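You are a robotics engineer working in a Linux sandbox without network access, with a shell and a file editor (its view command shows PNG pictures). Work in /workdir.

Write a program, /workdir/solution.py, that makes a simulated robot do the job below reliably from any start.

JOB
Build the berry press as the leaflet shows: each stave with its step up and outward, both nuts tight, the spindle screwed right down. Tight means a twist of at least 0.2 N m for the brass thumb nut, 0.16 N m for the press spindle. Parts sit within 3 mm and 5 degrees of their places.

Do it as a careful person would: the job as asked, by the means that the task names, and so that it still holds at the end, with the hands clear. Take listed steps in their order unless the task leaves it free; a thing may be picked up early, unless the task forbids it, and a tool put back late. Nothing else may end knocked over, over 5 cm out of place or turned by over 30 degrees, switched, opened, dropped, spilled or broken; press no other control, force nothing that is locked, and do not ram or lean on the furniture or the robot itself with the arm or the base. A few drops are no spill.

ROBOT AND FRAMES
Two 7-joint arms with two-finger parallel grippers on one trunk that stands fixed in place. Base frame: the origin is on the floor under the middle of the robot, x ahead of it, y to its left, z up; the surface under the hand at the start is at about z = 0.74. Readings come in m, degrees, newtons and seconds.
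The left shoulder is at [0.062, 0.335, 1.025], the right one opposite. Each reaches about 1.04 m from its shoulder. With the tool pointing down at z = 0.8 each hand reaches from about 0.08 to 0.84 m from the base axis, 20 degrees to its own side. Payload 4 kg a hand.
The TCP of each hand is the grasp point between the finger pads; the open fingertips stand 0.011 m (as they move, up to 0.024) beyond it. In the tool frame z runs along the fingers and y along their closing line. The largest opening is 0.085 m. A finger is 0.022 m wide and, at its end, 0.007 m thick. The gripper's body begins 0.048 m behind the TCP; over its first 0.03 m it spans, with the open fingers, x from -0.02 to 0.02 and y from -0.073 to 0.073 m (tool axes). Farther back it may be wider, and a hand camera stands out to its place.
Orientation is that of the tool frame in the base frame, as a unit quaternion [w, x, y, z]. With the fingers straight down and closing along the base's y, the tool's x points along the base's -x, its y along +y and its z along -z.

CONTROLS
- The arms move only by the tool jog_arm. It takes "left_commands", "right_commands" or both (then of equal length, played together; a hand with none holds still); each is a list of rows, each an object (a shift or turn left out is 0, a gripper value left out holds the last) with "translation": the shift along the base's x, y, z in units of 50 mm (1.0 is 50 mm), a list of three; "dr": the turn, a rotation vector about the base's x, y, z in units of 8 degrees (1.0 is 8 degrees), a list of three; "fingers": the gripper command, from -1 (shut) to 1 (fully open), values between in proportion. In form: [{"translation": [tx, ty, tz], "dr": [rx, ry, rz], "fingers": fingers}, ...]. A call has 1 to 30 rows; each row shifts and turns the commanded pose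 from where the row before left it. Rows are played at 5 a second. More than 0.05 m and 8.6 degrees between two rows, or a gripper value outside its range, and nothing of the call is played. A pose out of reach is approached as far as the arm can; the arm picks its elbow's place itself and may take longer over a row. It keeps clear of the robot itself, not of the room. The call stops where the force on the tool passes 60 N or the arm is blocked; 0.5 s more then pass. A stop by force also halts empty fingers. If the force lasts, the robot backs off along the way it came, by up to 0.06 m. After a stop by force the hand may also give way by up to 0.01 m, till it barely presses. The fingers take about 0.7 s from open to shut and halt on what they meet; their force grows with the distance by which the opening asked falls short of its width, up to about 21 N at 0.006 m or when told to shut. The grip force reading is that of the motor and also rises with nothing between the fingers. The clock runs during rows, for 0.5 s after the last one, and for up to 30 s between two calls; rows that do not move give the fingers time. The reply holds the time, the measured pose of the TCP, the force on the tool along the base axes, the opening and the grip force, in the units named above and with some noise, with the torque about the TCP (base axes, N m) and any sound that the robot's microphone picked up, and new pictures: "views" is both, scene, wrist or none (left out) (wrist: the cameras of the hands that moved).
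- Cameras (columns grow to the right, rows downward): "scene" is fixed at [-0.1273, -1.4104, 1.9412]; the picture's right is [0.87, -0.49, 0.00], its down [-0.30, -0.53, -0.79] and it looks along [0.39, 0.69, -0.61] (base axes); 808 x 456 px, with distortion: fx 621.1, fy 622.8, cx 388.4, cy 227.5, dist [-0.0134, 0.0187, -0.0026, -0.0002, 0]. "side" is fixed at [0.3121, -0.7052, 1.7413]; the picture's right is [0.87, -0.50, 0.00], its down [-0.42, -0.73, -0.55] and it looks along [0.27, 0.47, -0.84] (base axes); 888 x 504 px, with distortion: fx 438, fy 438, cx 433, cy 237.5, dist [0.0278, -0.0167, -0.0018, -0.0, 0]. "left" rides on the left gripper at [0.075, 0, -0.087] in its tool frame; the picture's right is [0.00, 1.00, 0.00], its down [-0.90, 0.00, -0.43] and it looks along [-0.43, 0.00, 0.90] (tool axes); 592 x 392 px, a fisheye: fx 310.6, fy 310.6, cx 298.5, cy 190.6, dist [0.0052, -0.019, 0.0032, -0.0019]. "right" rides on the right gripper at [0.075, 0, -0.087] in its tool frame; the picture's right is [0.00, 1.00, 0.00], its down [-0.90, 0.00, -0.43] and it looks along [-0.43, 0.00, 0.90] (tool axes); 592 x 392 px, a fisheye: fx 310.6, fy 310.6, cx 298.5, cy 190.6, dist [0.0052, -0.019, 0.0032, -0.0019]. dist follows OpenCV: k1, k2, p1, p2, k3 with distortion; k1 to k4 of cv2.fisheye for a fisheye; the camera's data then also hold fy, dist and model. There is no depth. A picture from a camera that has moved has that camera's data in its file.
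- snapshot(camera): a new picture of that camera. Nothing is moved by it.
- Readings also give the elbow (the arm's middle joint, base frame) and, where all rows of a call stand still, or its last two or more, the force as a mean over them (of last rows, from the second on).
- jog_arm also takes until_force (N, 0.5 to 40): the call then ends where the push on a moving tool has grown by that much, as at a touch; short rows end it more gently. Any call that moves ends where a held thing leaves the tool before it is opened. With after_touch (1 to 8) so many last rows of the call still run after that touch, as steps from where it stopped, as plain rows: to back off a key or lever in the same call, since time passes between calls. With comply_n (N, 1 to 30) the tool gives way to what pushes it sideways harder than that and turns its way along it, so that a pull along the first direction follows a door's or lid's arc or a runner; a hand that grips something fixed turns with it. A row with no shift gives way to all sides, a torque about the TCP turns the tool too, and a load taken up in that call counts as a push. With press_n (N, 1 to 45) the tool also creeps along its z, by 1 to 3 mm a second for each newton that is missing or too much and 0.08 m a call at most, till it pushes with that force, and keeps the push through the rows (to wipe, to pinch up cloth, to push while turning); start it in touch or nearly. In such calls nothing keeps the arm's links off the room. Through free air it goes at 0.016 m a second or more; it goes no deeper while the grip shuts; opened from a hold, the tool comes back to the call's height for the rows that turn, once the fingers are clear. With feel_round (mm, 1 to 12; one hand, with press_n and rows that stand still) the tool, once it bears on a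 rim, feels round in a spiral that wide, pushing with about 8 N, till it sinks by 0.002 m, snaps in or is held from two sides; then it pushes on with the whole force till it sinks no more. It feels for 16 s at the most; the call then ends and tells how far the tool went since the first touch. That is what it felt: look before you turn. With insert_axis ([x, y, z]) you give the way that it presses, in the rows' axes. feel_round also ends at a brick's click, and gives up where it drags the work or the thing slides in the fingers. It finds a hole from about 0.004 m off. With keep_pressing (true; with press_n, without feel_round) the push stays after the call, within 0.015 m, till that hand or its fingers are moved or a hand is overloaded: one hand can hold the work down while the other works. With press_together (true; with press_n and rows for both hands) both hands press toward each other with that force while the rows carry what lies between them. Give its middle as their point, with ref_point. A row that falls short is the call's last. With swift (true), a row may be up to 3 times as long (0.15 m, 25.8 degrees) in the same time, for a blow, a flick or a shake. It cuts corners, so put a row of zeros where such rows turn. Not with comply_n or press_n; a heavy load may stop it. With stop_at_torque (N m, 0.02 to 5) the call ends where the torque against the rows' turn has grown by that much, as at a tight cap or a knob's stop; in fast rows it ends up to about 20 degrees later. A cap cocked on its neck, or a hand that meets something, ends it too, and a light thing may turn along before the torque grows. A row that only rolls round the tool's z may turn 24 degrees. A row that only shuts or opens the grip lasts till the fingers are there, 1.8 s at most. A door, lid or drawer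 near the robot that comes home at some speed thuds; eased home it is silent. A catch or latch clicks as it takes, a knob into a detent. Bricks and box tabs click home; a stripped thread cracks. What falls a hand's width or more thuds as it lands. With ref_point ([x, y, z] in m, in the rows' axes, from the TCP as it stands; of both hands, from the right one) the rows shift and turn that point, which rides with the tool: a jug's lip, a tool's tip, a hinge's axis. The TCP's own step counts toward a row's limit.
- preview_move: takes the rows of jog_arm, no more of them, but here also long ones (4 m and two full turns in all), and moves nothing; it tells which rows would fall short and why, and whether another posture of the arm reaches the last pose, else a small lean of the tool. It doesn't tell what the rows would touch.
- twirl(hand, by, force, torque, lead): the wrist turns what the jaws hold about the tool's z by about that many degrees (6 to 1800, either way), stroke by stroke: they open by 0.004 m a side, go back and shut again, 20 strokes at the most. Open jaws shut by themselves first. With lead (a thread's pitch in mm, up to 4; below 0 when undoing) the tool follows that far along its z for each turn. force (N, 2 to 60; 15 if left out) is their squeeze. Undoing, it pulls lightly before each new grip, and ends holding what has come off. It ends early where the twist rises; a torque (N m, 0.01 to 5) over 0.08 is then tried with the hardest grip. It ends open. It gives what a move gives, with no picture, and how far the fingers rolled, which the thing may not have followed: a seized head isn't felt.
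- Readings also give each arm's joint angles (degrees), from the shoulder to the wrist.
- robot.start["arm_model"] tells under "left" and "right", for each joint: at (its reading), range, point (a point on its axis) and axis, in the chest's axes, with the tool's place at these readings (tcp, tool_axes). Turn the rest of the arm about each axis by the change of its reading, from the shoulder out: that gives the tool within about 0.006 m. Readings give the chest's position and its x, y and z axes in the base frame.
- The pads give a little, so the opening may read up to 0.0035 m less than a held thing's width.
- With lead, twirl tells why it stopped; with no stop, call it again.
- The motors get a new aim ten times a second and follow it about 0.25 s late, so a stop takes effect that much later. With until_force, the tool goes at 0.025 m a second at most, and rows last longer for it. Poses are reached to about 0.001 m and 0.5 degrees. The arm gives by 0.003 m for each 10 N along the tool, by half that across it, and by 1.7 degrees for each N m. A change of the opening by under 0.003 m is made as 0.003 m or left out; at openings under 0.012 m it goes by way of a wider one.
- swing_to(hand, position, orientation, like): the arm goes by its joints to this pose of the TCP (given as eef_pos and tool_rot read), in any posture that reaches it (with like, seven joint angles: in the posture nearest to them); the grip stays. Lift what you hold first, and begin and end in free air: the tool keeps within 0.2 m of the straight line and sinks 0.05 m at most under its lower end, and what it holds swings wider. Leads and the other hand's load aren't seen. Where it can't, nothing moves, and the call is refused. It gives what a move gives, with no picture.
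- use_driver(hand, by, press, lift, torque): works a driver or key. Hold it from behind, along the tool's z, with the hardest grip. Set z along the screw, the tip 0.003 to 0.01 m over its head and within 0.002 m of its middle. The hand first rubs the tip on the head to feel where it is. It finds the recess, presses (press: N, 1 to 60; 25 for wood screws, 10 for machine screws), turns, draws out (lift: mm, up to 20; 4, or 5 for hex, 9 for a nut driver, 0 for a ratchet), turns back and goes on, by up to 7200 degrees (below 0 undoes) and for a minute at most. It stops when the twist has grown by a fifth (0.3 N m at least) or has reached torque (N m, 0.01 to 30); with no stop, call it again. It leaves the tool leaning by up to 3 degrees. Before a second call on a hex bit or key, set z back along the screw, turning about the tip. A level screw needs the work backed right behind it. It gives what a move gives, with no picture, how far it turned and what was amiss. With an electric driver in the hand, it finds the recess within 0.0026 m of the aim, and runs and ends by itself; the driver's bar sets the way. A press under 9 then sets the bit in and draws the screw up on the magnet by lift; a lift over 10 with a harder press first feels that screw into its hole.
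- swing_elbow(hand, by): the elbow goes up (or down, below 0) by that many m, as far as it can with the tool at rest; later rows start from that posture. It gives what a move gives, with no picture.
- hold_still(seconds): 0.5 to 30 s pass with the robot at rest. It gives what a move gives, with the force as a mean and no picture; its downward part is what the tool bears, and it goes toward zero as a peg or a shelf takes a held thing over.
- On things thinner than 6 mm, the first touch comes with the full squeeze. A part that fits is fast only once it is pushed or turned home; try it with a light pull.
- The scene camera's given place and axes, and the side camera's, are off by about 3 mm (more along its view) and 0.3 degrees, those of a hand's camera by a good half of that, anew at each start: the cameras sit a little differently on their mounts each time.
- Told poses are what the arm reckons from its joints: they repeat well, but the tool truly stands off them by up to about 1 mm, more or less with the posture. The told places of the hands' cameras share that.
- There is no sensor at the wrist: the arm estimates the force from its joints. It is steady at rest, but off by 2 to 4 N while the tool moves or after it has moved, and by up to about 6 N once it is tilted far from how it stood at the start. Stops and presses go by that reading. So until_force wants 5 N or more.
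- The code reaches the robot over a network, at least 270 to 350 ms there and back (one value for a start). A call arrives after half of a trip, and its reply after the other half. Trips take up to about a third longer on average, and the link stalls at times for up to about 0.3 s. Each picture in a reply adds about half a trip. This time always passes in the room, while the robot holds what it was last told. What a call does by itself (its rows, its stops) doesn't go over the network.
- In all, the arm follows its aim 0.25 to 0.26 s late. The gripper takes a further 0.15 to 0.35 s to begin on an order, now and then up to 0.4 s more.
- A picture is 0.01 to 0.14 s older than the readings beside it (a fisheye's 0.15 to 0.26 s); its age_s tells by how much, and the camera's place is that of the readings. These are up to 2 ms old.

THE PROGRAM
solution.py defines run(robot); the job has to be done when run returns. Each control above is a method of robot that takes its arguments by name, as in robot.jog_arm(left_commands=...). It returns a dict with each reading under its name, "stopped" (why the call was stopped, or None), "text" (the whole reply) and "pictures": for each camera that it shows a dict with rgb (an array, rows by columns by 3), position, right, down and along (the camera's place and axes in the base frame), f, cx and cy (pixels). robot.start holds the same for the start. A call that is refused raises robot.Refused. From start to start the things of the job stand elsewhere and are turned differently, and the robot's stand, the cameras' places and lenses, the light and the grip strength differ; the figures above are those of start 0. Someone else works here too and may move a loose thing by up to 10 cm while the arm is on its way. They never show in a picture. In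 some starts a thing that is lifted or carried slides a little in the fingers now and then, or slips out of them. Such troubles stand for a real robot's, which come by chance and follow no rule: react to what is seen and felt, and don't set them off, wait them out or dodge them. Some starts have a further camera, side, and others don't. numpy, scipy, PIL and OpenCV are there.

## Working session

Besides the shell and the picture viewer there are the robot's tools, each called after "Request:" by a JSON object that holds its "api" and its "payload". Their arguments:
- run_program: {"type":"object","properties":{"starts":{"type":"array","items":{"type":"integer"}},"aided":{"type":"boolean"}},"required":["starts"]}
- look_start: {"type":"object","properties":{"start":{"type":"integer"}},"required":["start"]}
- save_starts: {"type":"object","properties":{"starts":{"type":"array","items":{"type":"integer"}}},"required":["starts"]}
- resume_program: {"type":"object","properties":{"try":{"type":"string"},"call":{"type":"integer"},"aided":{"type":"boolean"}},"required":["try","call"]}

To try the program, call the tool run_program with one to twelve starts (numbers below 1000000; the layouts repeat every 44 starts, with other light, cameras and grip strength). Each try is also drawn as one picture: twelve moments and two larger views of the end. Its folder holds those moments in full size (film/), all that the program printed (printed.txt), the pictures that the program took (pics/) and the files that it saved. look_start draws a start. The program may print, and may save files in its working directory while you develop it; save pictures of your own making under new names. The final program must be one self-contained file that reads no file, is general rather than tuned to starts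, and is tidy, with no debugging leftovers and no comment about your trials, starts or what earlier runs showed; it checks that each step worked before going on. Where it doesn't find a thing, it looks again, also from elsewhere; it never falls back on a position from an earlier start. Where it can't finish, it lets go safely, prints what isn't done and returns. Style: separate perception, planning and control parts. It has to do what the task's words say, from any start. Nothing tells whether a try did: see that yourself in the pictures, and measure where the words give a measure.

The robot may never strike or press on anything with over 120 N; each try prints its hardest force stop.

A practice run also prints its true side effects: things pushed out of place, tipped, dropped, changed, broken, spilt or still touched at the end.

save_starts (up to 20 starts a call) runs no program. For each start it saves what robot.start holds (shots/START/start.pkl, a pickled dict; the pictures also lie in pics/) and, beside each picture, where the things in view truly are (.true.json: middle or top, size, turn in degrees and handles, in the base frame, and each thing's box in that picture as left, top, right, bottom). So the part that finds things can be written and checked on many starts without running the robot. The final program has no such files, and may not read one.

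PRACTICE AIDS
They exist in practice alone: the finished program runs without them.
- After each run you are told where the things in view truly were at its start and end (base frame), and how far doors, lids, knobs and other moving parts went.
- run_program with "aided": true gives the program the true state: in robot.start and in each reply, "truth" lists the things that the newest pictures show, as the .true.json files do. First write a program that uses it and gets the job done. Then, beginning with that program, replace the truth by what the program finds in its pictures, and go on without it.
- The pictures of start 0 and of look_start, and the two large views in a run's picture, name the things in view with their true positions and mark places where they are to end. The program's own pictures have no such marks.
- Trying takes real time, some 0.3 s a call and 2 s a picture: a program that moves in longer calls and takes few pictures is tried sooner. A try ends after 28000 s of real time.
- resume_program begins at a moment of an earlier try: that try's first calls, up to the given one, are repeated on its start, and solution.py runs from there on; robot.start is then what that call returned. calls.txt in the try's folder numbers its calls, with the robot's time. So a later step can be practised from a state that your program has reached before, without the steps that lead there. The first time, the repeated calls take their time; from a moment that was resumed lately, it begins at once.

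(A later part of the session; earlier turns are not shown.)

```bash
cd /workdir; cat src/g_skills.py
```

```text
PARK = {"left": tool_pose((0.24, 0.5, 1.08), 45), "right": tool_pose((0.24, -0.5, 1.08), -45)}
HOVER = 0.05
SEARCH = np.vstack([[(0, 0, 0)] * 2, ring(1, 0, 4), ring(1.5, 0, 4, 45), ring(2.2, 0, 8)])


class Worker:
    """The two hands' skills: getting about, looking, taking, seating and letting go."""

    def __init__(self, robot):
        self.link = Link(robot)
        self.hands = {side: Hand(self.link, side) for side in SHOULDER}
        self.scene = Scene()
        self.surveys, self.failed_grips = 0, []

    # ---- Getting about

    def partner(self, hand):
        return self.hands["left" if hand.side == "right" else "right"]

    def surroundings(self, hand):
        other = self.partner(hand)
        return np.vstack([self.scene.obstacles(), other.body.at(other.pose).surface(0.012)])

    def travel(self, hand, target):
        hand.move(*(load_route if hand.load else route)(hand.side, hand.aim, target, hand.body, self.surroundings(hand)))

    def park(self, hand):
        if gap(hand.aim, PARK[hand.side]) > 0.02:
            self.travel(hand, PARK[hand.side])
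        if np.abs(wrap(np.subtract(hand.reading("joint angles"), easy_joints(hand.side, hand.aim)))).max() > 50:
            hand.swing(PARK[hand.side])

    def use(self, side):
        """This hand, with the other one out of its way."""
        hand = self.hands[side]
        self.park(self.partner(hand))
        return hand

    def swing_clear(self, hand):
        """Parks a hand without a planned way: straight up, then by its joints."""
        hand.aim = hand.pose
        hand.go(within_reach(hand.side, raised(hand.aim, max(0.0, PARK[hand.side][2, 3] - hand.aim[2, 3]))), pace=STEADY)
        hand.swing(PARK[hand.side])

    def withdraw(self, hand):
        """Lifts a hand out of wherever it was stopped, and puts away what it still holds."""
        points = self.scene.obstacles()
        hand.aim = hand.pose
        rise = next((z for z in steps(0, 0.24, 0.02) if clearance(hand.body, raised(hand.aim, z), points) > 0.025), 0.1)
        stuck = hand.touch(rise * UP, 14, SLOW)
        hand.aim = hand.pose
        if hand.empty:
            hand.load = None
        if hand.load and stuck:
            self.let_go(hand, draw=HOVER)
        elif hand.load:
            self.put_away(hand)
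        try:
            self.park(hand)
        except Trouble:
            self.swing_clear(hand)

    def clear_hands(self):
        """Leaves both hands empty and parked."""
        for hand in sorted(self.hands.values(), key=lambda hand: hand.load is not None):
            self.withdraw(hand)

    # ---- Looking

    def survey(self):
        """Looks over the whole table with both hands, each time from other places."""
        views = []
        for side in SHOULDER:
            hand = self.use(side)
            hand.set_opening(MAX_OPENING)
            for pose in lookouts(side, self.surveys):
                if clearance(hand.body, pose, self.scene.obstacles()) > 0.021:
                    self.travel(hand, pose)
                    views.append(hand.look())
        self.surveys += 1
        self.scene.update(Survey(views))
        for name in LOOSE:
            if self.surveys > 1 and name not in self.scene.things and kind_of(name) in COLOURS:
                self.track_down(name, views)

    def track_down(self, name, views):
        """Searches for a part that has fallen, with close views of where it seems to be or else of the press."""
        looked = []
        while True:
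            found = Hunt(views, kind_of(name), self.scene.others(name), self.scene.table).find() if views else self.scene[name]
            self.scene.things.pop(name, None)
            if found is not None:
                self.scene.things[name] = found
            point = apply(self.scene["base"].pose, (0, 0, 0.05)) if found is None else middle_of(found)
            if len(looked) == 3 or any(np.linalg.norm(point - other) < 0.05 for other in looked):
                return
            looked.append(point)
            views = views + self.look_about(point)

    def look_about(self, point):
        """Close views of a point from both sides and from beyond."""
        hand = self.use(min(SHOULDER, key=lambda side: gap(frame(SHOULDER[side]), frame(point))))
        views = []
        for offset in ((0, 0.11, 0), (0.08, 0, 0), (0, -0.11, 0)):
            with contextlib.suppress(NoWay):
                views += self.look_round(hand, apply(frame(point, azimuth(hand.side, point)), offset), 0.22, (0,))
        return views

    def look_round(self, hand, point, distance=0.25, turns=(-45, 45)):
        """Views of a point with the empty hand turned these ways."""
        hand.set_opening(MAX_OPENING)
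        views = []
        for turn in turns:
            self.travel(hand, choose_viewpoint(hand.side, point, turn, distance, hand.body, self.surroundings(hand)))
            views.append(hand.look())
        return views

    def calibrate(self, hand):
        """Finds how the hand's camera sits on its mount, from the holes of the empty pan."""
        pan = self.scene["pan"]
        views = self.look_round(hand, apply(pan.pose, (0, 0, PAN_PLATE)), turns=(-85, 0, 85))
        hand.mount, pan.pose = calibrate_mount(views, pan, self.scene.others("pan"))

    def measure(self, name, views):
        """Corrects a thing's pose in the scene from close views."""
        held = [hand.carried for hand in self.hands.values() if hand.load]
        fit = locate(self.scene[name], views, self.scene.others(name) + held)
        if not fit.good(0.4):
            raise Trouble(f"the {name} is not seen where it was")
        self.scene.put(name, fit.pose)

    def measure_load(self, hand, views):
        """Corrects how the load sits in the fingers; the first view is the hand's own."""
        if hand.empty:
            raise Trouble(f"the {hand.load_name} has slipped out of the fingers")
        tool = views[0].tool
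        fit = locate_held(hand.load.at(tool @ hand.load.pose), views, self.scene.others())
        if fit.count >= 12 and fit.support < 0.25:
            raise Trouble(f"the {hand.load_name} is not seen in the fingers")
        if fit.good(0.4):
            hand.load.pose = inverse(tool) @ fit.pose

    # ---- Taking and letting go

    def reach_for(self, hand, name, grip, look=True):
        """Brings the open fingers round a thing, as a rule after a close look at it."""
        thing = self.scene[name]
        hand.set_opening(grip.opening)
        self.travel(hand, within_reach(hand.side, backed(thing.pose @ grip.pose, HOVER)))
        if look:
            self.measure(name, [hand.look()])
        pose = thing.pose @ grip.pose
        near = backed(pose, 0.022)
        hand.move(near)
        hand.settle(near)
        if hand.touch(0.022 * pose[:3, 2], 10, SLOW) and (place_of(pose) - place_of(hand.pose)) @ pose[:3, 2] > 0.003:
            hand.move(backed(hand.aim, HOVER), pace=STEADY)
            raise Trouble(f"the fingers met something on the way to the {name}")

    def close_on(self, hand, name, grip):
        hand.set_opening(0)
        if not hand.spans(grip.width):
            hand.set_opening(grip.opening)
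            hand.move(backed(hand.aim, HOVER), pace=STEADY)
            raise Trouble(f"the fingers did not get hold of the {name}")
        thing, self.scene.handled = self.scene.things.pop(name), name
        miss = inverse(hand.pose) @ thing.pose @ grip.pose
        held = frame((miss[0, 3], 0, miss[2, 3])) @ inverse(grip.pose)
        hand.load, hand.load_name, hand.grip = thing.at(held), name, grip

    def take(self, hand, name, grip):
        """Grips a thing, lifts it and sees how it sits in the fingers."""
        in_rack = name in self.scene.riders("rack")
        self.failed_grips.append((hand.side, self.scene[name].pose @ grip.pose))
        self.reach_for(hand, name, grip)
        self.close_on(hand, name, grip)
        hand.move(raised(hand.aim, 0.03), pace=0.01)
        if not in_rack:
            self.measure_load(hand, [hand.look()])
        self.failed_grips.pop()

    def let_go(self, hand, pose=None, draw=0.035):
        """Opens and draws back. The scene gets the load at `pose`, else where the hand had it."""
        thing = hand.carried if pose is None else hand.load.at(pose)
        self.scene.things[hand.load_name], hand.load = thing, None
        hand.set_opening(hand.grip.loose)
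        hand.move(backed(hand.aim, draw), pace=0.01)

    def set_down(self, hand, spot):
        """Puts the load on the table at this pose."""
        self.travel(hand, raised(hand.pose_for(spot), 0.035))
        self.measure_load(hand, [hand.look()])
        hand.move(raised(hand.pose_for(spot), 0.015), pace=STEADY)
        hand.touch(-0.025 * UP, pace=SLOW)
        self.let_go(hand, spot, HOVER)

    def set_aside(self, name, kept_clear=np.zeros((0, 3))):
        """Moves a part to a handy, free place on the table, and stands it up if it lies."""
        side, grip, spot = plan_move(self.scene[name], self.scene.obstacles(name), kept_clear, self.scene.table, self.failed_grips)
        hand, tilt = self.use(side), tilt_of(self.scene[name].pose)
        self.take(hand, name, grip)
        self.set_down(hand, spot)
        if abs(tilt_of(spot) - tilt) > 30:
            self.track_down(name, [])

    def put_away(self, hand):
        """Sets the load down on a free place by feel, however it may sit in the fingers by now."""
        spot = plan_put_away(hand.side, hand.load, hand.grip, self.scene.obstacles(), self.scene.table)
        self.travel(hand, within_reach(hand.side, raised(hand.pose_for(spot), 0.12)))
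        with contextlib.suppress(Trouble):
            self.measure_load(hand, [hand.look()])
        hand.go(raised(hand.pose_for(spot), 0.06), pace=SLOW, until_force=8)
        hand.touch(-0.07 * UP, pace=SLOW)
        self.let_go(hand, spot, HOVER)

    def seat(self, hand, line_up, entry, enough, step=0.001):
        """Lowers the load into a close fit, trying round about where it catches.

        `line_up()` looks and gives the load's goal. It can first catch at the height `entry`
        over that goal, and is taken to be in once it is less than `enough` over it.
        """
        for attempt, offset in enumerate(SEARCH):
            if attempt in (0, 1, 6, 10):
                goal = line_up()
            hover = raised(hand.pose_for(shifted(goal, offset * step)), entry + 0.003)
            hand.move(raised(hover, 0.003), hover, pace=0.01)
            hand.settle(hover, place_of(hand.load.pose))
            hand.touch(-(entry + 0.003 - enough + 0.004) * UP)
            if hand.carried.pose[2, 3] - goal[2, 3] < enough:
                return goal
            hand.move(raised(hand.aim, hover[2, 3] + 0.003 - hand.aim[2, 3]), pace=SLOW)
        raise Trouble(f"the {hand.load_name} does not go into its place")

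    def bottom_out(self, hand, goal, slack=0.003):
        """Lowers the seated load till it rests, which has to be within `slack` of its goal."""
        for force, pace in ((8, SLOW), (9, CREEP), (13, CREEP)):
            hand.touch(-(hand.carried.pose[2, 3] - goal[2, 3] + 0.006) * UP, force, pace)
            if hand.carried.pose[2, 3] - goal[2, 3] < 0.003:
                return
        if hand.carried.pose[2, 3] - goal[2, 3] > slack:
            raise Trouble(f"the {hand.load_name} does not go all the way down")

    def rub_on(self, hand, point):
        """Presses lightly on a point with the shut fingers and moves them in small circles."""
        hand.set_opening(0)
        above = backed(tool_pose(point, azimuth(hand.side, point)), fingertip(0) + 0.025)
        self.travel(hand, above)
        if hand.touch(-0.03 * UP, 10, SLOW):
            hand.follow([shifted(hand.aim, offset) for offset in (*ring(0.002, 0, 8), *ring(0.003, 0, 8), (0, 0, 0))], press_n=7)
        hand.move(above, pace=STEADY)

    # ---- Both hands together

    def carry(self, grips, poses, **options):
        """Both hands take the base through these poses. Gives the reason if they stopped early."""
        for first in range(0, len(poses), MAX_ROWS):
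            plans = {side: rows_along(self.hands[side].aim, [pose @ grip for pose in poses[first:first + MAX_ROWS]])
                     for side, grip in grips.items()}
            stopped = self.link.call("jog_arm", **{f"{side}_commands": plans[side][0] for side in plans}, **options)["stopped"]
            for side, hand in self.hands.items():
                hand.aim = hand.pose if stopped else plans[side][1]
            if stopped:
                return stopped
        return None

    def set_both(self, opening):
        self.link.call("jog_arm", **{f"{side}_commands": [finger_row(opening)] for side in SHOULDER})

    def carry_base(self, site):
        """Lifts the base by its two rods and sets it down at the site."""
        base = self.scene["base"]
        grips = plan_carry(base, site, self.scene.obstacles("base"))
        self.use("left")
        for side, grip in grips.items():
            self.reach_for(self.hands[side], "base", grip, look=side == "left")
        start = base.pose
        holds = {side: inverse(start) @ hand.aim for side, hand in self.hands.items()}
        count = max(2, math.ceil(gap(start, site) / 0.008), math.ceil(abs(wrap(yaw_of(site) - yaw_of(start))) / 3))
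        way = ([raised(start, z) for z in steps(0, CARRY_HEIGHT, 0.006)]
               + [raised(blend(start, site, share), CARRY_HEIGHT) for share in np.linspace(0, 1, count + 1)]
               + [raised(site, z) for z in steps(0.012, CARRY_HEIGHT, 0.006)[::-1]])
        self.set_both(0)
        stopped = "did not get hold of its rods"
        if all(hand.spans(0.008) for hand in self.hands.values()):
            stopped = self.carry(holds, way)
            now = self.hands["left"].aim @ inverse(holds["left"])
            self.carry(holds, [raised(now, -z) for z in steps(0, now[2, 3] - TABLE_Z + 0.003, 0.002)], until_force=10)
        now = self.hands["left"].pose @ inverse(holds["left"])
        self.scene.put("base", frame((*now[:2, 3], TABLE_Z), yaw_of(now)))
        self.set_both(grips["left"].opening)
        for hand in self.hands.values():
            hand.move(backed(hand.aim, 0.06), pace=STEADY)
        self.clear_hands()
        if stopped:
            raise Trouble(f"the hands with the base {stopped}")
```

```bash
cd /workdir; cat src/h_job.py
```

```text
# =====================================================================================
# The job
# =====================================================================================

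ATTEMPTS = 8
REAR_SLOTS, FRONT_SLOTS = (3, 4, 5, 6, 7), (8, 9, 0, 1, 2)
ON_BASE = frame((0, 0, BASE_TOP))
NUT_SEAT = BASE_TOP + POST_HEIGHT + BEAM_HEIGHT
SPINDLE_SEAT = BASE_TOP + PAN_PLATE + STAMP_HEIGHT
NUT_TORQUE, SPINDLE_TORQUE = 0.33, 0.22


class Job(Worker):
    """The leaflet's steps. Each can be taken again after a mishap."""

    def steps(self):
        return [("finding the parts", self.find_parts),
                ("placing the base", self.place_base),
                ("the pan", self.fit_pan),
                ("checking the cameras", self.check_cameras),
                *((f"the stave in slot {slot + 1}", functools.partial(self.fit_stave, slot)) for slot in REAR_SLOTS + FRONT_SLOTS),
                ("the hoop", self.fit_hoop),
                ("the stamp", self.fit_stamp),
                *((f"post {k + 1}", functools.partial(self.fit_post, rod)) for k, rod in enumerate(RODS)),
                ("the beam", self.fit_beam),
                *((f"{verb} nut {k + 1}", functools.partial(step, rod)) for k, rod in enumerate(RODS)
                  for verb, step in (("starting", self.start_nut), ("tightening", self.tighten_nut))),
                ("starting the spindle", self.start_spindle),
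                ("screwing the spindle down", self.screw_spindle)]

    def persist(self, step):
        """Takes a step; after a mishap it sorts things out and tries again."""
        for attempt in range(ATTEMPTS):
            try:
                if attempt:
                    self.clear_hands()
                    self.survey()
                return step()
            except Trouble as trouble:
                print(f"Trouble: {trouble}.")
        raise Trouble(f"it failed {ATTEMPTS} times")

    # ---- What the steps share

    def nearest(self, names):
        """Of these parts, the one whose fitting was begun, or else the loose one that is nearest to a shoulder."""
        if self.scene.handled in set(names) - self.scene.fitted:
            return self.scene.handled
        loose = [name for name in names if name in self.scene.things and name not in self.scene.fitted]
        if not loose:
            raise Trouble(f"no loose {kind_of(names[0])} has been found")
        return min(loose, key=lambda name: min(gap(self.scene[name].pose, frame(place)) for place in SHOULDER.values()))

    def obtain(self, name, reference, place, rise, turn=0.0):
        """Gets a part into the hand that can bring it to `place`, which is given in the frame of
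        the thing `reference`. Gives that hand, and the place turned so that it suits the grip."""
        places = turns_of(place, kind_of(name))
        for _ in range(5):
            points = self.scene.obstacles(name)
            goals = [self.scene[reference].pose @ place for place in places]

            def placing(side, grip):
                return choose_goal(side, grip, goals, rise, points, turn=turn)

            side, grip = choose_grip(self.scene[name], fitting_grips(kind_of(name)), points,
                                     lambda s, g: placing(s, g)[1], self.failed_grips)
            if side is not None:
                hand, index = self.use(side), placing(side, grip)[0]
                if kind_of(name) != "stave":
                    self.measure(reference, self.look_round(hand, self.sighting_point(reference, goals[index])))
                self.take(hand, name, grip)
                return hand, places[index]
            self.set_aside(name)
        raise Trouble(f"no hand can bring the {name} to its place")

    def sighting_point(self, reference, goal):
        height = {"base": ROD_TOP - 0.05, "pan": PAN_PLATE, "beam": BEAM_HEIGHT}[reference]
        return np.array([*goal[:2, 3], self.scene[reference].pose[2, 3] + height])

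    def line_up(self, hand, reference, place, height):
        """Looks from this height over a place at the load and at what it goes on. Gives the load's goal."""
        goal = self.scene[reference].pose @ place
        self.travel(hand, raised(hand.pose_for(goal), height))
        view = hand.look()
        self.measure_load(hand, [view])
        fit = locate(self.scene[reference], [view], [*self.scene.others(reference), hand.carried])
        if fit.count >= 30 and (fit.support < 0.25 or gap(fit.pose, self.scene[reference].pose) > 0.01):
            raise Trouble(f"the {reference} is not seen where it was")
        return goal

    def insert(self, name, reference, place, entry, slack=0.003):
        """Fits a part that has to find its way in at the height `entry` over its place. Gives the hand."""
        hand, place = self.obtain(name, reference, place, entry + 0.016)
        goal = self.seat(hand, lambda: self.line_up(hand, reference, place, entry + 0.016), entry, max(entry - 0.008, entry / 2))
        self.bottom_out(hand, goal, slack)
        self.leave(hand, goal)
        return hand

    def leave(self, hand, goal):
        """Lets go of a part in its place and checks that it stays there."""
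        name = hand.load_name
        self.let_go(hand, goal, HOVER)
        if presence(self.scene[name], [hand.look()], self.scene.others(name)) < 0.25:
            raise Trouble(f"the {name} did not stay in its place")
        self.scene.fitted.add(name)

    def drop_in(self, hand, goal, spots):
        """Lets a part slide down the last of the way by itself. Looks from two sides whether it has,
        and rubs on the highest of these spots on it if it has not."""
        name, height = hand.load_name, hand.carried.pose[2, 3] - goal[2, 3]
        self.let_go(hand, goal, HOVER)
        for _ in range(4):
            views = self.look_round(hand, apply(goal, spots).mean(axis=0))
            fit = locate_hanging(self.scene[name], views, self.scene.others(name), height)
            if not fit.good(0.35):
                raise Trouble(f"the {name} did not stay in its place")
            tops = apply(fit.pose, spots)
            over = tops[:, 2] - apply(goal, spots)[:, 2]
            if over.mean() < 0.005:
                self.scene.fitted.add(name)
                return
            self.rub_on(hand, tops[over.argmax()])
        self.scene[name].pose = fit.pose
        raise Trouble(f"the {name} does not go all the way down")

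    # ---- The steps

    def find_parts(self):
        if not self.surveys:
            for hand in self.hands.values():
                self.swing_clear(hand)
            self.survey()
        missing = [name for name in ("base", *LOOSE) if name not in self.scene.things and name != "block"]
        if missing and self.surveys < 3:
            raise Trouble(f"not seen: {', '.join(missing)}")
        near, far = sorted(SHOULDER, key=lambda side: gap(frame(SHOULDER[side]), self.scene["pan"].pose))
        self.calibrate(self.use(near))
        with contextlib.suppress(Trouble):
            self.calibrate(self.use(far))

    def place_base(self):
        """Brings the base to where both hands can reach all of the press."""
        base = self.scene["base"]
        self.measure("base", self.look_round(self.use("left"), apply(base.pose, (0, 0, 0.1)), 0.3))
        site, names = choose_site(self.scene)
        if site is not base.pose:
            kept_clear = np.vstack([base.at(blend(base.pose, site, share)).surface() for share in (0.5, 1)])
            for name in names:
                self.set_aside(name, kept_clear)
            self.carry_base(site)

    def fit_pan(self):
        """The pins leave the pan some play; it is set down again if it is far off their middle."""
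        for allowed in (0.0012, 0.0016, 0.003):
            self.scene.fitted.discard("pan")
            hand = self.insert("pan", "base", ON_BASE, PIN_HEIGHT)
            views = self.look_round(hand, apply(self.scene["pan"].pose, (0, 0, PAN_PLATE)), 0.3)
            self.measure("base", views)
            self.measure("pan", views)
            miss = inverse(self.scene["base"].pose @ ON_BASE) @ self.scene["pan"].pose
            if max(gap(miss, np.eye(4)), SLOT_RADIUS * abs(math.radians(yaw_of(miss)))) < allowed:
                return
        raise Trouble("the pan is off the middle of the base")

    def check_cameras(self):
        for side in SHOULDER:
            self.calibrate(self.use(side))

    def fit_stave(self, slot):
        hand, place = self.obtain(self.nearest(STAVES), "pan", PAN_SLOTS[slot], 0.1)
        pan = self.scene["pan"]

        def line_up():
            goal = pan.pose @ place
            lookout = raised(hand.pose_for(goal), STAVE_LENGTH + 0.012)
            self.travel(hand, shifted(lookout, (place_of(pan.pose) - place_of(goal) + 0.02 * lookout[:3, 0]) * (1, 1, 0)))
            view = hand.look()
            self.measure_load(hand, [view])
            self.measure("pan", [view])
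            goal = pan.pose @ place
            hand.move(raised(hand.pose_for(goal), STAVE_LENGTH + 0.008), raised(hand.pose_for(goal), 0.03), pace=STEADY)
            return goal

        goal = self.seat(hand, line_up, PAN_PLATE - SLOT_FLOOR, 0.012)
        self.bottom_out(hand, goal)
        self.leave(hand, goal)

    def fit_hoop(self):
        """The inner finger stops on the staves' tops; from there the hoop slides down onto their steps."""
        lift = 0.014
        hand, place = self.obtain("hoop", "pan", frame((0, 0, SLOT_FLOOR + STAVE_STEP + lift)), 0.03)
        goal = self.seat(hand, lambda: self.line_up(hand, "pan", place, 0.03), STAVE_LENGTH - STAVE_STEP - lift, 0.002)
        self.drop_in(hand, raised(goal, -lift), ring(HOOP_RADIUS + 0.005, HOOP_HEIGHT, 10))

    def fit_stamp(self):
        self.insert("stamp", "pan", frame((0, 0, PAN_PLATE)), SLOT_FLOOR + STAVE_LENGTH - PAN_PLATE, 0.005)

    def fit_post(self, rod):
        self.insert(self.nearest(POSTS), "base", ON_BASE @ rod, ROD_TOP - BASE_TOP, 0.012)

    def fit_beam(self):
        """The beam tips in the fingers where a rod misses its hole; that end is then tried round about."""
        entry = ROD_TOP - BASE_TOP - POST_HEIGHT
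        hand, place = self.obtain("beam", "base", ON_BASE @ frame((0, 0, POST_HEIGHT), 90), entry + 0.016)
        goal = self.line_up(hand, "base", place, entry + 0.016)
        tries = np.zeros(2, int)
        while tries.max() < len(SEARCH):
            ends = apply(goal, BEAM_HOLES) + 0.0012 * SEARCH[tries]
            hover = raised(hand.pose_for(frame(ends.mean(axis=0), bearing(ends[1] - ends[0]))), entry + 0.003)
            hand.move(raised(hover, 0.003), hover, pace=0.01)
            hand.settle(hover, place_of(hand.load.pose), 0.0006, ROD_Y)
            self.measure_load(hand, [hand.look()])
            before = hand.load.pose
            stopped = hand.touch(-0.009 * UP)
            self.measure_load(hand, [hand.look()])
            risen = apply(hand.carried.pose, BEAM_HOLES)[:, 2] - apply(hand.pose @ before, BEAM_HOLES)[:, 2]
            caught = risen - risen[::-1] > 0.0045
            if not (stopped or caught.any()):
                hand.touch(-0.007 * UP)
                return self.drop_in(hand, goal, 0.7 * BEAM_HOLES + BEAM_HEIGHT * UP)
            tries += caught if caught.any() else 1
            hand.move(raised(hand.aim, 0.016), pace=SLOW)
        raise Trouble("the beam does not go onto the rods")

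    def measure_on_thread(self, hand, name):
        """Corrects the height and turn of a nut or the spindle. Gives its height over the table."""
        thing = self.scene[name]
        fit = locate_on_axis(thing, [hand.look()])
        if not fit.good(0.3):
            raise Trouble(f"the {name} is not seen on its thread")
        thing.pose = frame((*thing.pose[:2, 3], fit.pose[2, 3]), yaw_of(fit.pose))
        return thing.pose[2, 3] - TABLE_Z

    def start_nut(self, rod):
        """Slips a nut over a rod's end, down to where its thread begins."""
        entry = ROD_TOP - THREAD_TOP
        name = self.nearest(NUTS)
        hand, place = self.obtain(name, "base", rod @ frame((0, 0, THREAD_TOP)), entry + 0.03)
        goal = self.seat(hand, lambda: self.line_up(hand, "base", place, entry + 0.025), entry, entry / 2, 0.0007)
        self.bottom_out(hand, goal)
        self.let_go(hand, goal, 0)
        self.measure_on_thread(hand, name)
        self.scene.fitted.add(name)

    def tighten_nut(self, rod):
        axis = self.scene["base"].pose @ rod
        name = min((nut for nut in NUTS if nut in self.scene.fitted), key=lambda nut: gap(self.scene[nut].pose, axis))
        nut = self.scene[name]
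        hand = self.use(min(SHOULDER, key=lambda side: gap(self.hands[side].aim, axis) + 0.1 * gap(frame(SHOULDER[side]), axis)))
        grip = Grip((0, 0, 0.003), 0, azimuth(hand.side, place_of(axis)), 0, 0.026, 0.012)
        hand.set_opening(grip.opening)
        self.travel(hand, raised(frame(place_of(nut.pose)) @ grip.pose, 0.03))
        for _ in range(16):
            height = self.measure_on_thread(hand, name)
            pose = frame(place_of(nut.pose)) @ grip.pose
            hand.move(pose, pace=0.01)
            hand.settle(pose)
            tight = hand.twirl(360 * max(1.0, min(2.5, (height - NUT_SEAT) / NUT_PITCH)), NUT_PITCH, NUT_TORQUE)
            if tight and self.measure_on_thread(hand, name) < NUT_SEAT + 0.004:
                hand.move(raised(hand.aim, HOVER), pace=STEADY)
                return
        raise Trouble(f"the {name} does not get tight")

    def start_spindle(self):
        """Sets the spindle into the bush and turns it till a light pull shows that the thread has caught."""
        turn = -24
        hand, place = self.obtain("spindle", "beam", frame((0, 0, BEAM_HEIGHT)), 0.03, turn)
        goal = self.line_up(hand, "beam", place, 0.03)
        helper = self.partner(hand)
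        helper.set_opening(MAX_OPENING)
        side_view = choose_side_view(helper.side, place_of(goal) + 0.02 * UP, yaw_of(goal), helper.body,
                                     self.surroundings(helper), [gripper(hand.pose_for(goal), hand.opening)])
        if side_view is not None:
            self.travel(helper, side_view)

        def looks():
            return [hand.look(), *([helper.look()] if side_view is not None else [])]

        for offset in SEARCH[:10]:
            hand.move(raised(hand.pose_for(goal), 0.008), pace=0.01)
            self.measure_load(hand, looks())
            hover = raised(hand.pose_for(shifted(goal, 0.0013 * offset)), 0.003)
            hand.move(hover, pace=SLOW)
            hand.settle(hover, place_of(hand.load.pose), 0.0003)
            hand.touch(-0.012 * UP)
            axis = frame(place_of(hand.carried.pose))
            hand.follow([axis @ frame(yaw=turn * share) @ inverse(axis) @ hand.aim for share in (0.25, 0.5, 0.75, 1)])
            low = hand.pose
            hand.go(raised(hand.aim, 0.007), pace=CREEP)
            hand.rest()
            if hand.pose[2, 3] - low[2, 3] > 0.003:
                self.measure_load(hand, looks())
            if hand.carried.pose[2, 3] < goal[2, 3] + 0.001:
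                hand.go(raised(hand.aim, -0.007), pace=SLOW, until_force=15)
                self.let_go(hand, frame(place_of(goal) - 0.0015 * UP, yaw_of(hand.carried.pose)), HOVER)
                self.scene.fitted.add("spindle")
                return
        raise Trouble("the spindle's thread does not catch")

    def screw_spindle(self):
        """Turns the spindle by the ends of its bar, half a turn at a time and gently for the last of the way."""
        spindle = self.scene["spindle"]
        hand = self.use(min(SHOULDER, key=lambda side: gap(frame(SHOULDER[side]), spindle.pose)))
        grip = Grip((0, 0, BAR_Z), 0.009, 0, 0, BAR_LENGTH, 0.015)
        middle = azimuth(hand.side, place_of(spindle.pose))

        def wound_back():
            return frame(place_of(spindle.pose), middle + 20 + wrap(yaw_of(spindle.pose) - middle - 20, 180)) @ grip.pose

        hand.set_opening(grip.opening)
        self.travel(hand, raised(wound_back(), 0.035))
        for _ in range(30):
            way = self.measure_on_thread(hand, "spindle") - SPINDLE_SEAT
            hand.move(wound_back(), pace=0.01)
            hand.settle(wound_back(), tolerance=0.0006)
            hand.set_opening(0)
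            if not hand.spans(BAR_LENGTH):
                hand.set_opening(grip.opening)
                raise Trouble("the fingers did not get hold of the spindle's bar")
            start, stroke = hand.pose, wrap(yaw_of(hand.aim) - middle) + 90
            brisk = np.clip(360 * (way - 0.002) / SPINDLE_PITCH, 0, stroke)
            stopped = (hand.roll(brisk, 20, SPINDLE_PITCH, stop_at_torque=0.45)
                       or hand.roll(stroke - brisk, 2, SPINDLE_PITCH, stop_at_torque=SPINDLE_TORQUE))
            twist = 0.0
            if stopped:
                hand.roll(4, 1)
                twist = hand.twist()
            rolled = (yaw_of(start) - yaw_of(hand.pose) + 20) % 360 - 20
            spindle.pose = spindle.pose @ frame((0, 0, -SPINDLE_PITCH * rolled / 360), -rolled)
            hand.set_opening(grip.opening)
            if stopped and twist - hand.twist() > 0.25 and self.measure_on_thread(hand, "spindle") < SPINDLE_SEAT + 0.002:
                hand.move(raised(hand.aim, 0.04), pace=STEADY)
                return
        raise Trouble("the spindle does not get tight")


def run(robot):
    job = Job(robot)
    steps_left = job.steps()
    try:
        while steps_left:
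            job.persist(steps_left[0][1])
            steps_left.pop(0)
        print("The press is built.")
    except Trouble as trouble:
        print(f"Giving up, as {trouble}. Not done: {', '.join(title for title, _ in steps_left)}.")
    for _ in range(3):
        with contextlib.suppress(Trouble):
            return job.clear_hands()
```

```bash
cd /workdir; cat src/e_planning.py
```

```text
# =====================================================================================
# Planning
# =====================================================================================

SHOULDER = {"left": np.array([0.06, 0.33, 1.025]), "right": np.array([0.06, -0.33, 1.025])}
UPPER_ARM, FOREARM, WRIST_TO_TCP = 0.4208, 0.3143, 0.3095
POINTING_DOWN = np.diag([1.0, -1.0, -1.0, 1.0])


def tool_pose(position, yaw, lean=(0, 0, 0)):
    """The tool pointing down with its camera toward `yaw`, then leant by a level rotation vector."""
    return frame(position) @ turned(lean) @ frame(yaw=yaw) @ POINTING_DOWN


def leaning(toward, angle):
    """The lean that makes the fingers point toward this bearing."""
    return angle * heading(toward - 90)


def lean_and_yaw(pose):
    axis = np.cross(-UP, pose[:3, 2])
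    lean = unit(axis) * math.degrees(math.atan2(np.linalg.norm(axis), -pose[2, 2]))
    return lean, yaw_of(turned(-lean) @ pose)


def wrist_of(pose):
    return pose[:3, 3] - WRIST_TO_TCP * pose[:3, 2]


def azimuth(side, position):
    return bearing(position - SHOULDER[side])


def unwound_yaw(side, pose):
    """The tool's yaw, counted so that turning between two such values never meets the wrist's end."""
    middle = azimuth(side, wrist_of(pose))
    return middle + wrap(lean_and_yaw(pose)[1] - middle)


def line_between(side, start, end, pace):
    """Poses along a straight move, each within one row's limits of the one before."""
    lean_a, lean_b = lean_and_yaw(start)[0], lean_and_yaw(end)[0]
    yaw_a, yaw_b = unwound_yaw(side, start), unwound_yaw(side, end)
    if abs(wrap(yaw_b - yaw_a)) < 15:
        yaw_b = yaw_a + wrap(yaw_b - yaw_a)
    turn = abs(yaw_b - yaw_a) + np.linalg.norm(lean_b - lean_a)
    way = end[:3, 3] - start[:3, 3]
    count = max(1, math.ceil(np.linalg.norm(way) / pace - 1e-6), math.ceil(turn / 8.0))
    return [tool_pose(start[:3, 3] + t * way, yaw_a + t * (yaw_b - yaw_a), lean_a + t * (lean_b - lean_a))
            for t in np.arange(1, count + 1) / count]


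def easy_joints(side, pose):
    """Joint angles for this pose with the elbow straight up, near enough to choose a posture by."""
    span = wrist_of(pose) - SHOULDER[side]
    length = min(np.linalg.norm(span), UPPER_ARM + FOREARM - 1e-6)
    rise = math.degrees(math.atan2(span[2], math.hypot(span[0], span[1])))
    at_shoulder = math.acos(np.clip((UPPER_ARM ** 2 + length ** 2 - FOREARM ** 2) / (2 * UPPER_ARM * length), -1, 1))
    at_elbow = math.acos(np.clip((UPPER_ARM ** 2 + FOREARM ** 2 - length ** 2) / (2 * UPPER_ARM * FOREARM), -1, 1))
    shoulder, elbow = 90 - rise - math.degrees(at_shoulder), 180 - math.degrees(at_elbow)
    rest = inverse(frame(yaw=bearing(span)) @ turned((0, shoulder + elbow, 0))) @ pose @ frame(yaw=180)
    bend = math.degrees(math.acos(np.clip(rest[2, 2], -1, 1)))
    roll = bearing(rest[:3, 2])
    if abs(roll) > 110:
        roll, bend = wrap(roll + 180), -bend
    twist = yaw_of(inverse(frame(yaw=roll) @ turned((0, bend, 0))) @ rest)
    sign = 1 if side == "left" else -1
    return [-sign * bearing(span), shoulder, 0.0, elbow, sign * roll, bend, sign * twist]


def strain(side, pose):
    """0 for an easy pose, growing toward the arm's limits; 1 or more where it is out of reach."""
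    joints = easy_joints(side, pose)
    length = np.linalg.norm(wrist_of(pose) - SHOULDER[side])
    return max(0.0, (length - 0.66) / 0.062, (joints[3] - 130) / 14, (abs(joints[5]) - 98) / 15,
               (20 - joints[5]) / 15, (abs(joints[6]) - 120) / 45, (joints[0] - 48) / 18, (-joints[0] - 70) / 50)


def effort(side, pose):
    """How little the arm likes this pose; infinite out of reach or with the tool nearly level."""
    load = strain(side, pose) if pose[2, 2] < -0.3 else 1
    if load >= 1:
        return math.inf
    turn = wrap(lean_and_yaw(pose)[1] - azimuth(side, wrist_of(pose)))
    return load ** 2 + 0.3 * (turn / 180) ** 2 + 0.3 * ((180 - tilt_of(pose)) / 45) ** 2


def clearance(body, pose, points):
    """The least distance of a body, given in the frame of the tool at `pose`, from the points and the table."""
    local = apply(inverse(pose), points)
    local = local[(np.abs(local[:, :2]).max(axis=1) < 0.16) & (local[:, 2] < 0.16)]
    room = body.at(pose @ body.pose).surface(0.03)[:, 2].min() - TABLE_Z
    return min(room, body.distance(local).min()) if len(local) else room


def within_reach(side, pose):
    inward = -0.01 * heading(azimuth(side, wrist_of(pose)))
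    for _ in range(30):
        if np.linalg.norm(wrist_of(pose) - SHOULDER[side]) < 0.718:
            break
        pose = shifted(pose, inward)
    return pose


CRUISE, SKIM = POST_HEIGHT + 0.015, 0.055


def at_height(body, pose, height):
    """The pose, raised or lowered till the body's lowest point is this high over the table."""
    return raised(pose, TABLE_Z + height - body.at(pose @ body.pose).surface(0.03)[:, 2].min())


def route(side, start, end, body, points, cruise=CRUISE, margin=0.02):
    """Corners of a way from start to end that keeps the body off the points: up, across and down.
    A long way passes over all loose things, since they may have been moved."""
    def passable(a, b, room):
        return all(strain(side, pose) < 1.1 and clearance(body, pose, points) >= room
                   for pose in line_between(side, a, b, 0.015))

    def corner(pose, height):
        return within_reach(side, raised(pose, max(0.0, height - pose[2, 3])))

    lowest = min(start[2, 3], end[2, 3])
    cruising = max(lowest, *(at_height(body, pose, cruise)[2, 3] * (gap(start, end) > 0.15) for pose in (start, end)))
    if cruising == lowest and clearance(body, start, points) >= margin and passable(start, end, margin):
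        return [end]
    near_start, near_end = (min(0.004, clearance(body, pose, points) - 0.001) for pose in (start, end))
    for room, first in ((margin, cruising), (0.4 * margin, lowest)):
        for height in np.arange(first, 1.16, 0.02):
            a, b = corner(start, height), corner(end, height)
            if (clearance(body, a, points) >= room and clearance(body, b, points) >= room and passable(a, b, room)
                    and passable(start, a, near_start) and passable(b, end, near_end)):
                return [a, b, end]
    raise NoWay("there is no free way for the hand")


def low_route(side, stops, body, points):
    """A way along these stops that keeps low wherever the table is bare."""
    stations = [at_height(body, pose, SKIM) for a, b in zip(stops, stops[1:]) for pose in (a, *line_between(side, a, b, 0.02))]
    corners = [stops[0]]
    for free, run in itertools.groupby(stations, lambda pose: strain(side, pose) < 1 and clearance(body, pose, points) > 0.03):
        run = list(run)
        if free and gap(run[0], run[-1]) > 0.07:
            corners += route(side, corners[-1], run[0], body, points, 0) + run[2:-1:2] + run[-1:]
    return corners[1:] + route(side, corners[-1], stops[-1], body, points, 0)


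def load_route(side, start, end, body, points):
    """A way for a load. It keeps low, so that a fall does little harm, and goes round what would take it far up."""
    detours = sorted((shifted(end, offset) for offset in ring(0.18, 0, 12)), key=lambda pose: gap(start, pose))
    ways = []
    for stops in ([start, end], *([start, detour, end] for detour in detours)):
        with contextlib.suppress(NoWay):
            way = low_route(side, stops, body, points)
            ways.append((max(pose[2, 3] for pose in way) + 0.002 * len(ways), way))
            if ways[-1][0] < max(start[2, 3], end[2, 3]) + 0.11:
                break
    if not ways:
        raise NoWay("there is no free way for the load")
    return min(ways, key=lambda pair: pair[0])[1]


LOOKOUTS = ((0.36, 0.5, 30), (0.68, 0.44, 25), (0.68, 0.12, 25), (0.52, 0.28, 25), (0.36, 0.15, 30))


def lookouts(side, attempt):
    """Poses from which a hand sees its half of the table; they differ from attempt to attempt."""
    sign = 1 if side == "left" else -1
    back, aside, yaw = ((0, 0, 0), (0.04, 0.08, 25), (0.02, -0.07, -25))[attempt % 3]
    return [tool_pose((x - back * (x > 0.4), sign * (y + aside), 1.07), sign * yaw, leaning(0, lean)) for x, y, lean in LOOKOUTS]


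def viewpoint(point, yaw, lean, distance):
    """The tool pose whose camera has the point in sight at this distance, clear of the fingers."""
    return tool_pose(point, yaw, lean) @ frame((0.225 * distance - 0.075, 0, 0.087 - 0.974 * distance))


def choose_viewpoint(side, point, turn, distance, body, points):
    """A viewpoint with the camera turned by `turn` from the far side of the point."""
    toward = azimuth(side, point)
    poses = [(viewpoint(point, toward + turn, leaning(toward, lean), distance + more), more)
             for lean in (0, 12, 24, 36) for more in (0, 0.03, 0.06, 0.1)]
    for cost, pose in sorted(((effort(side, pose) + 4 * more, pose) for pose, more in poses), key=lambda pair: pair[0]):
        if math.isfinite(cost) and clearance(body, pose, points) > 0.021:
            return pose
    raise NoWay(f"the {side} hand has no room to look")


def choose_side_view(side, point, across, body, points, things):
    """A viewpoint with a low, free sight of the point, as square as may be to the bearing `across`; or None."""
    options = []
    for aside, lean, turn, distance in itertools.product(range(-75, 76, 25), (35, 45, 55), (0, -60, 60, -90, 90), (0.2, 0.25)):
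        toward = azimuth(side, point) + aside
        pose = viewpoint(point, toward + turn, leaning(toward, lean), distance)
        sight = unit(point - place_of(pose @ CAMERA))
        options.append((effort(side, pose) + 2 * sight[2] ** 2 + (sight @ heading(across)) ** 2 + 2 * distance, pose))
    for cost, pose in sorted(options, key=lambda option: option[0]):
        eye = place_of(pose @ CAMERA)
        if (math.isfinite(cost) and clearance(body, pose, points) > 0.04
                and all(thing.entries(eye, (point - eye)[None]).min() > 0.97 for thing in things)):
            return pose
    return None


class Grip:
    """A tool pose in a part's frame. The tool's axis runs through `centre`, leant about the closing
    line, and the fingertips end `beyond` it, or up to `give` less where something is in their way.
    The fingers come `play` wider than the part is there."""

    def __init__(self, centre, beyond, yaw, lean, width, play, give=0.001):
        self.pose = backed(tool_pose(centre, yaw, leaning(yaw, lean)), fingertip(width) - beyond)
        self.width, self.opening, self.loose, self.give = width, width + play, width + min(play, 0.009), give

    def drawn_back(self, by):
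        grip = copy.copy(self)
        grip.pose, grip.give = backed(self.pose, by), self.give - by
        return grip

    def off_table(self, pose):
        """This grip of a part at `pose`, drawn back till the fingertips clear the table."""
        tool, side = pose @ self.pose, self.opening / 2 + 0.0075
        tips = apply(tool, [(x, y, fingertip(self.width)) for x in (-0.011, 0.011) for y in (-side, side)])
        return self.drawn_back(max(0.0, TABLE_Z + TIP_HEIGHT - tips[:, 2].min()) / max(-tool[2, 2], 0.01))


TIP_HEIGHT = 0.0025
ALL_ROUND = range(0, 360, 30)
LEANS = range(-180, 180, 15)
HOOP_MIDDLE = HOOP_RADIUS - HOOP_WALL / 2


def pan_grips():
    """Grips across the pan's plate. A finger is wider than a slot, so it leans and only its corner dips in."""
    depth, grips = 0.0075, []
    for yaw, lean in itertools.product(range(18, 360, 36), (30, -30, 40, -40)):
        angle = math.radians(lean)
        ahead = math.copysign(0.011, lean) * math.cos(angle) - depth / math.tan(2 * angle)
        tips = ahead * heading(yaw) + (PAN_PLATE - depth + 0.011 * abs(math.sin(angle))) * UP
        grips.append(Grip(tips, 0, yaw, lean, 0.075, 0.006))
    return grips


def fitting_grips(kind):
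    """Grips with which a part can be put into its place."""
    if kind == "pan":
        return pan_grips()
    if kind == "stave":
        return [Grip((TAB_MIDDLE, 0, STAVE_STEP + 0.003), 0, yaw, 0, 0.007, 0.012) for yaw in (-90, 90)]
    if kind == "hoop":
        return [Grip(HOOP_MIDDLE * heading(a) + 0.009 * UP, 0, a + turn, 0, HOOP_WALL, 0.012)
                for a in ALL_ROUND for turn in (-90, 90)]
    if kind == "stamp":
        return [Grip((0, 0, STAMP_HEIGHT - 0.008), 0.01, yaw, 0, 0.028, 0.014) for yaw in ALL_ROUND]
    if kind == "post":
        return [Grip((0, 0, POST_HEIGHT - 0.025), 0.01, yaw, lean, 0.03, 0.016) for yaw in ALL_ROUND for lean in (0, 20)]
    if kind == "beam":
        return [Grip(TIP_HEIGHT * UP, 0, yaw, 0, 0.034, 0.016, 0.004) for yaw in (0, 180)]
    if kind == "nut":
        return [Grip(TIP_HEIGHT * UP, 0, yaw, 0, 0.026, 0.014, 0.002) for yaw in ALL_ROUND]
    return [Grip((0, 0, 0.036), 0.006, yaw, sign * lean, 0.012, 0.012, 0.0125)
            for yaw, sign in ((0, 1), (180, -1)) for lean in (45, 52, 60, 70)]


def holds(kind):
    """Where the fingers can hold a part: each a centre, how far beyond it they reach, their yaw and the width."""
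    if kind == "stave":
        return [((0, 0, z), 0.006, yaw, width) for z in (0.065, 0.045, 0.02)
                for yaw, width in ((0, 0.02), (180, 0.02), (90, 0.012), (-90, 0.012))]
    if kind == "hoop":
        return [(HOOP_MIDDLE * heading(a) + 0.011 * UP, 0.0085, a + turn, HOOP_WALL) for a in ALL_ROUND for turn in (-90, 90)]
    if kind == "stamp":
        return [((0, 0, z), 0.01, yaw, 0.028) for z in (0.065, 0.04) for yaw in ALL_ROUND]
    if kind == "post":
        return [((0, 0, z), 0.01, yaw, 0.03) for z in (0.09, 0.062, 0.03) for yaw in ALL_ROUND]
    if kind == "beam":
        return [((x, 0, 0.011), 0.0085, yaw, 0.034) for x in (0, -0.025, 0.025) for yaw in (0, 180)]
    if kind == "nut":
        return [(aside * heading(yaw) + 0.01 * UP, 0.0075, yaw, 0.026) for aside in (0, -0.006, 0.006) for yaw in ALL_ROUND]
    return [((0, 0, z), 0.006, yaw, 0.012) for z in (0.046, 0.035, 0.022) for yaw in (0, 180)]


@functools.lru_cache(maxsize=None)
def moving_grips(kind):
    """Grips with which a part can be set down elsewhere. Leaning ones reach farther, and they can turn it over."""
    if kind == "pan":
        return pan_grips()
    surface = Thing(kind, np.eye(4)).surface(0.005)
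    grips = [Grip(centre, beyond, yaw, lean, width, play, 0.0125) for centre, beyond, yaw, width in holds(kind)
             for lean in LEANS for play in (0.014, 0.007)]
    return [grip for grip in grips if gripper(grip.pose, grip.opening).distance(surface).min() > 0.002]


def has_room(pose, opening, points, room=0.003):
    """Whether the hand can stand at this pose and come to it along its axis."""
    hand = gripper(np.eye(4), opening)
    return all(clearance(hand, backed(pose, by), points) >= (room if by else 0.5 * room) for by in (0, 0.02, 0.05))


def choose_goal(side, grip, goals, rise, points, extras=0.0, turn=0.0):
    """The index of the easiest goal for a part in this grip, and its cost. The part comes down
    by `rise` and is then turned by `turn` about its axis."""
    costs = np.array([max(effort(side, pose @ grip.pose) for pose in (raised(goal, rise), goal, goal @ frame(yaw=turn)))
                      for goal in goals])
    costs += extras
    for index in np.argsort(costs):
        pose = goals[index] @ grip.pose
        if math.isfinite(costs[index]) and all(has_room(raised(pose, by), grip.loose, points) for by in (0, 0.04, 0.09)):
            return index, costs[index]
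    return None, math.inf


def choose_grip(thing, grips, points, follow_up, failed):
    """The hand and grip that take the thing most easily. `follow_up(side, grip)` is the cost of what comes after.
    A grip costs more for each like one that has `failed`, given as a side and a tool pose."""
    options = []
    for side, full in itertools.product(SHOULDER, grips):
        grip = full.off_table(thing.pose)
        if grip.give >= 0:
            pose = thing.pose @ grip.pose
            like = sum(hand == side and gap(pose, other) < 0.012 and np.linalg.norm(rotation_between(pose, other)) < 12
                       for hand, other in failed)
            options.append((max(effort(side, pose), effort(side, raised(pose, 0.03))) + 20 * (full.give - grip.give)
                            + 20 * max(0.0, 0.012 - grip.opening + grip.width) + 0.5 * like
                            + 0.7 * (strain(side, within_reach(side, raised(pose, 0.2))) > 1.05), side, grip))
    best, weighed = (math.inf, None, None), 0
    for cost, side, deepest in sorted(options, key=lambda option: option[0]):
        if cost >= best[0] or weighed >= 24:
            break
        for back in np.arange(0, deepest.give + 1e-6, 0.003):
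            grip = deepest.drawn_back(back)
            pose = thing.pose @ grip.pose
            if has_room(pose, grip.opening, points):
                cramped = max(0.0, 0.012 - gripper(pose, grip.opening).distance(points).min()) / 0.03
                total = cost + 20 * back + cramped + follow_up(side, grip)
                weighed += math.isfinite(total)
                if total < best[0]:
                    best = (total, side, grip)
                break
    return best[1:]


def handy_rests(kind):
    """How a part is best set down: the usual way or else on its side, halfway there from any other way."""
    on_side = [pose for rest in REST_POSES[kind][1:] if rest[0, 2] > 0.9 for pose in turns_of(rest, kind)]
    return [REST_POSES[kind][:1], *([on_side] if on_side else [])]


def free_spots(side, thing, rests, points, table, count=4):
    """Handy poses on the bare table for a thing in one of these rests, and what each costs.
    The spindle lies across the arm's way, other parts that lie have their foot away from the shoulder."""
    places = CELLS[::7, ::7].reshape(-1, 2)
    reach = np.linalg.norm(places - SHOULDER[side][:2], axis=1)
    places, reach = (values[(reach > 0.3) & (reach < 0.62)] for values in (places, reach))
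    tree, yaws, costs = cKDTree(points[:, :2]), np.array(ALL_ROUND), []
    for yaw in yaws:
        footprint = places[:, None] + np.unique(thing.at(frame(yaw=yaw) @ rests[0]).surface(0.02)[:, :2].round(3), axis=0)
        room = tree.query(footprint, distance_upper_bound=0.08)[0].min(axis=1)
        cost = (10 * np.maximum(0, 0.07 - room) + 3 * np.maximum(0, reach - 0.52)
                + 0.7 * np.linalg.norm(places - thing.pose[:2, 3], axis=1))
        away = np.degrees(np.arctan2(*(places - SHOULDER[side][:2]).T[::-1]))
        askew = np.abs(np.abs(wrap(yaw - away)) - (90 if thing.kind == "spindle" else 180)) * (tilt_of(rests[0]) > 45)
        costs.append(np.where((room > 0.02) & (inset(table, footprint).min(axis=1) > 0.025) & (askew < 35), cost, np.inf))
    costs, spots, extras = np.array(costs), [], []
    for _ in range(count):
        index = costs.min(axis=0).argmin()
        for (yaw, cost), rest in itertools.product(zip(yaws, costs[:, index]), rests):
            if math.isfinite(cost):
                spots.append(frame((*places[index], TABLE_Z), yaw) @ rest)
                extras.append(cost)
        costs[:, np.linalg.norm(places - places[index], axis=1) < 0.07] = np.inf
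    return spots, np.array(extras)


def plan_move(thing, points, kept_clear, table, failed):
    """Hand, grip and goal for setting a part down in a handier place, upright if that can be done."""
    for rests in handy_rests(thing.kind):
        spots = {side: free_spots(side, thing, rests, np.vstack([points, kept_clear]), table) for side in SHOULDER}

        def placing(side, grip):
            return choose_goal(side, grip, spots[side][0], 0.04, points, spots[side][1])

        side, grip = choose_grip(thing, moving_grips(thing.kind), points, lambda s, g: placing(s, g)[1], failed)
        if side is not None:
            return side, grip, spots[side][0][placing(side, grip)[0]]
    raise Trouble(f"no hand can move the {thing.kind}")


def plan_put_away(side, load, grip, points, table):
    """A goal on the table for a part that is in the hand."""
    thing = load.at(frame(SHOULDER[side] + (0.42, 0, 0)))
    for rests in handy_rests(load.kind):
        spots, costs = free_spots(side, thing, rests, points, table)
        index = choose_goal(side, grip, spots, 0.04, points, costs)[0]
        if index is not None:
            return spots[index]
    raise Trouble(f"there is no room to put the {load.kind} down")


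CARRY_HEIGHT = 0.045


def in_the_way(scene, site):
    """The things that the base would meet on its way to a site, or that would stand too close to it there."""
    base = scene["base"]
    board = Thing("base", base.pose, [Box((-0.08, 0.08), (-0.125, 0.125), (-0.1, 0.3))])
    names = []
    for name, thing in scene.things.items():
        if name == "base" or name in scene.fitted or gap(thing.pose, site) > 0.6:
            continue
        points = thing.surface(0.02)
        tall = points[:, 2].max() > TABLE_Z + CARRY_HEIGHT - 0.012
        start = board.distance(points).min()
        passing = min(board.at(blend(base.pose, site, share)).distance(points).min() for share in (0.1, 0.2, 0.35, 0.5, 0.7, 0.85))
        if board.at(site).distance(points).min() < (0.035 if tall else 0.025) or (tall and passing < min(0.015, start - 0.002)):
            names.append(name)
    return names


def choose_site(scene):
    """Where the base is to stand so that both hands can work on it, and what has to make way for that."""
    base, options = scene["base"], []
    corners = [(x, y, 0) for x in (-0.08, 0.08) for y in (-0.125, 0.125)]
    sites = [frame((x, y, TABLE_Z), yaw_of(base.pose) + turn) for x in np.arange(0.42, 0.58, 0.01)
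             for y in np.arange(-0.1, 0.101, 0.02) for turn in (0, -15, 15, -30, 30, -50, 50, -70, 70)]
    for site in [base.pose, *sites]:
        stretch = max(gap(site @ rod, frame(shoulder)) for rod in RODS for shoulder in SHOULDER.values())
        if stretch < 0.665 and inset(scene.table, apply(site, corners)).min() > 0.008:
            turn = abs(wrap(yaw_of(site) - yaw_of(base.pose)))
            options.append(((max(0.0, stretch - 0.595) / 0.035) ** 2 + 2 * gap(site, base.pose) + (turn / 60) ** 2
                            + 0.3 * (site is not base.pose), site))
    best = (math.inf, None, None)
    for cost, site in sorted(options, key=lambda option: option[0]):
        if cost >= best[0]:
            break
        names = [] if site is base.pose else in_the_way(scene, site)
        total = cost + sum({"pan": 1.0, "block": math.inf, "rack": math.inf, "leaflet": math.inf}.get(name, 0.3) for name in names)
        if total < best[0]:
            best = (total, site, names)
    if best[1] is None:
        raise Trouble("there is no place for the base within reach")
    return best[1:]


def plan_carry(base, site, points):
    """For each hand, a grip on one of the base's rods that serves all the way to the site."""
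    stations = [base.pose, raised(base.pose, CARRY_HEIGHT), raised(blend(base.pose, site, 0.5), CARRY_HEIGHT),
                raised(site, CARRY_HEIGHT)]

    def choices(side, rod):
        grips = [Grip(apply(rod, (0, 0, ROD_TOP - 0.02)), 0.025, yaw, lean, 0.008, 0.024)
                 for yaw in ALL_ROUND for lean in (0, 15, -15, 30, -30)]
        costs = [max(effort(side, pose @ grip.pose) for pose in stations) for grip in grips]
        return [(costs[k], grips[k]) for k in np.argsort(costs)[:16] if math.isfinite(costs[k])
                and all(has_room(pose @ grips[k].pose, grips[k].opening, points, 0.012) for pose in (base.pose, site))]

    def crossing(left, right):
        return max(0.0, *((pose @ (right - left))[1, 3] for pose in stations))

    pairs = [(a[0] + b[0] + 4 * crossing(*rods), a[1], b[1]) for rods in (RODS, RODS[::-1])
             for a, b in itertools.product(choices("left", rods[0]), choices("right", rods[1]))]
    for _, left, right in sorted(pairs, key=lambda pair: pair[0]):
        if all(gripper(backed(left.pose, by), left.opening).distance(
                gripper(backed(right.pose, by), right.opening).surface(0.015)).min() > 0.05 for by in (0, 0.06)):
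            return {"left": left, "right": right}
    raise Trouble("the hands cannot carry the base")
```

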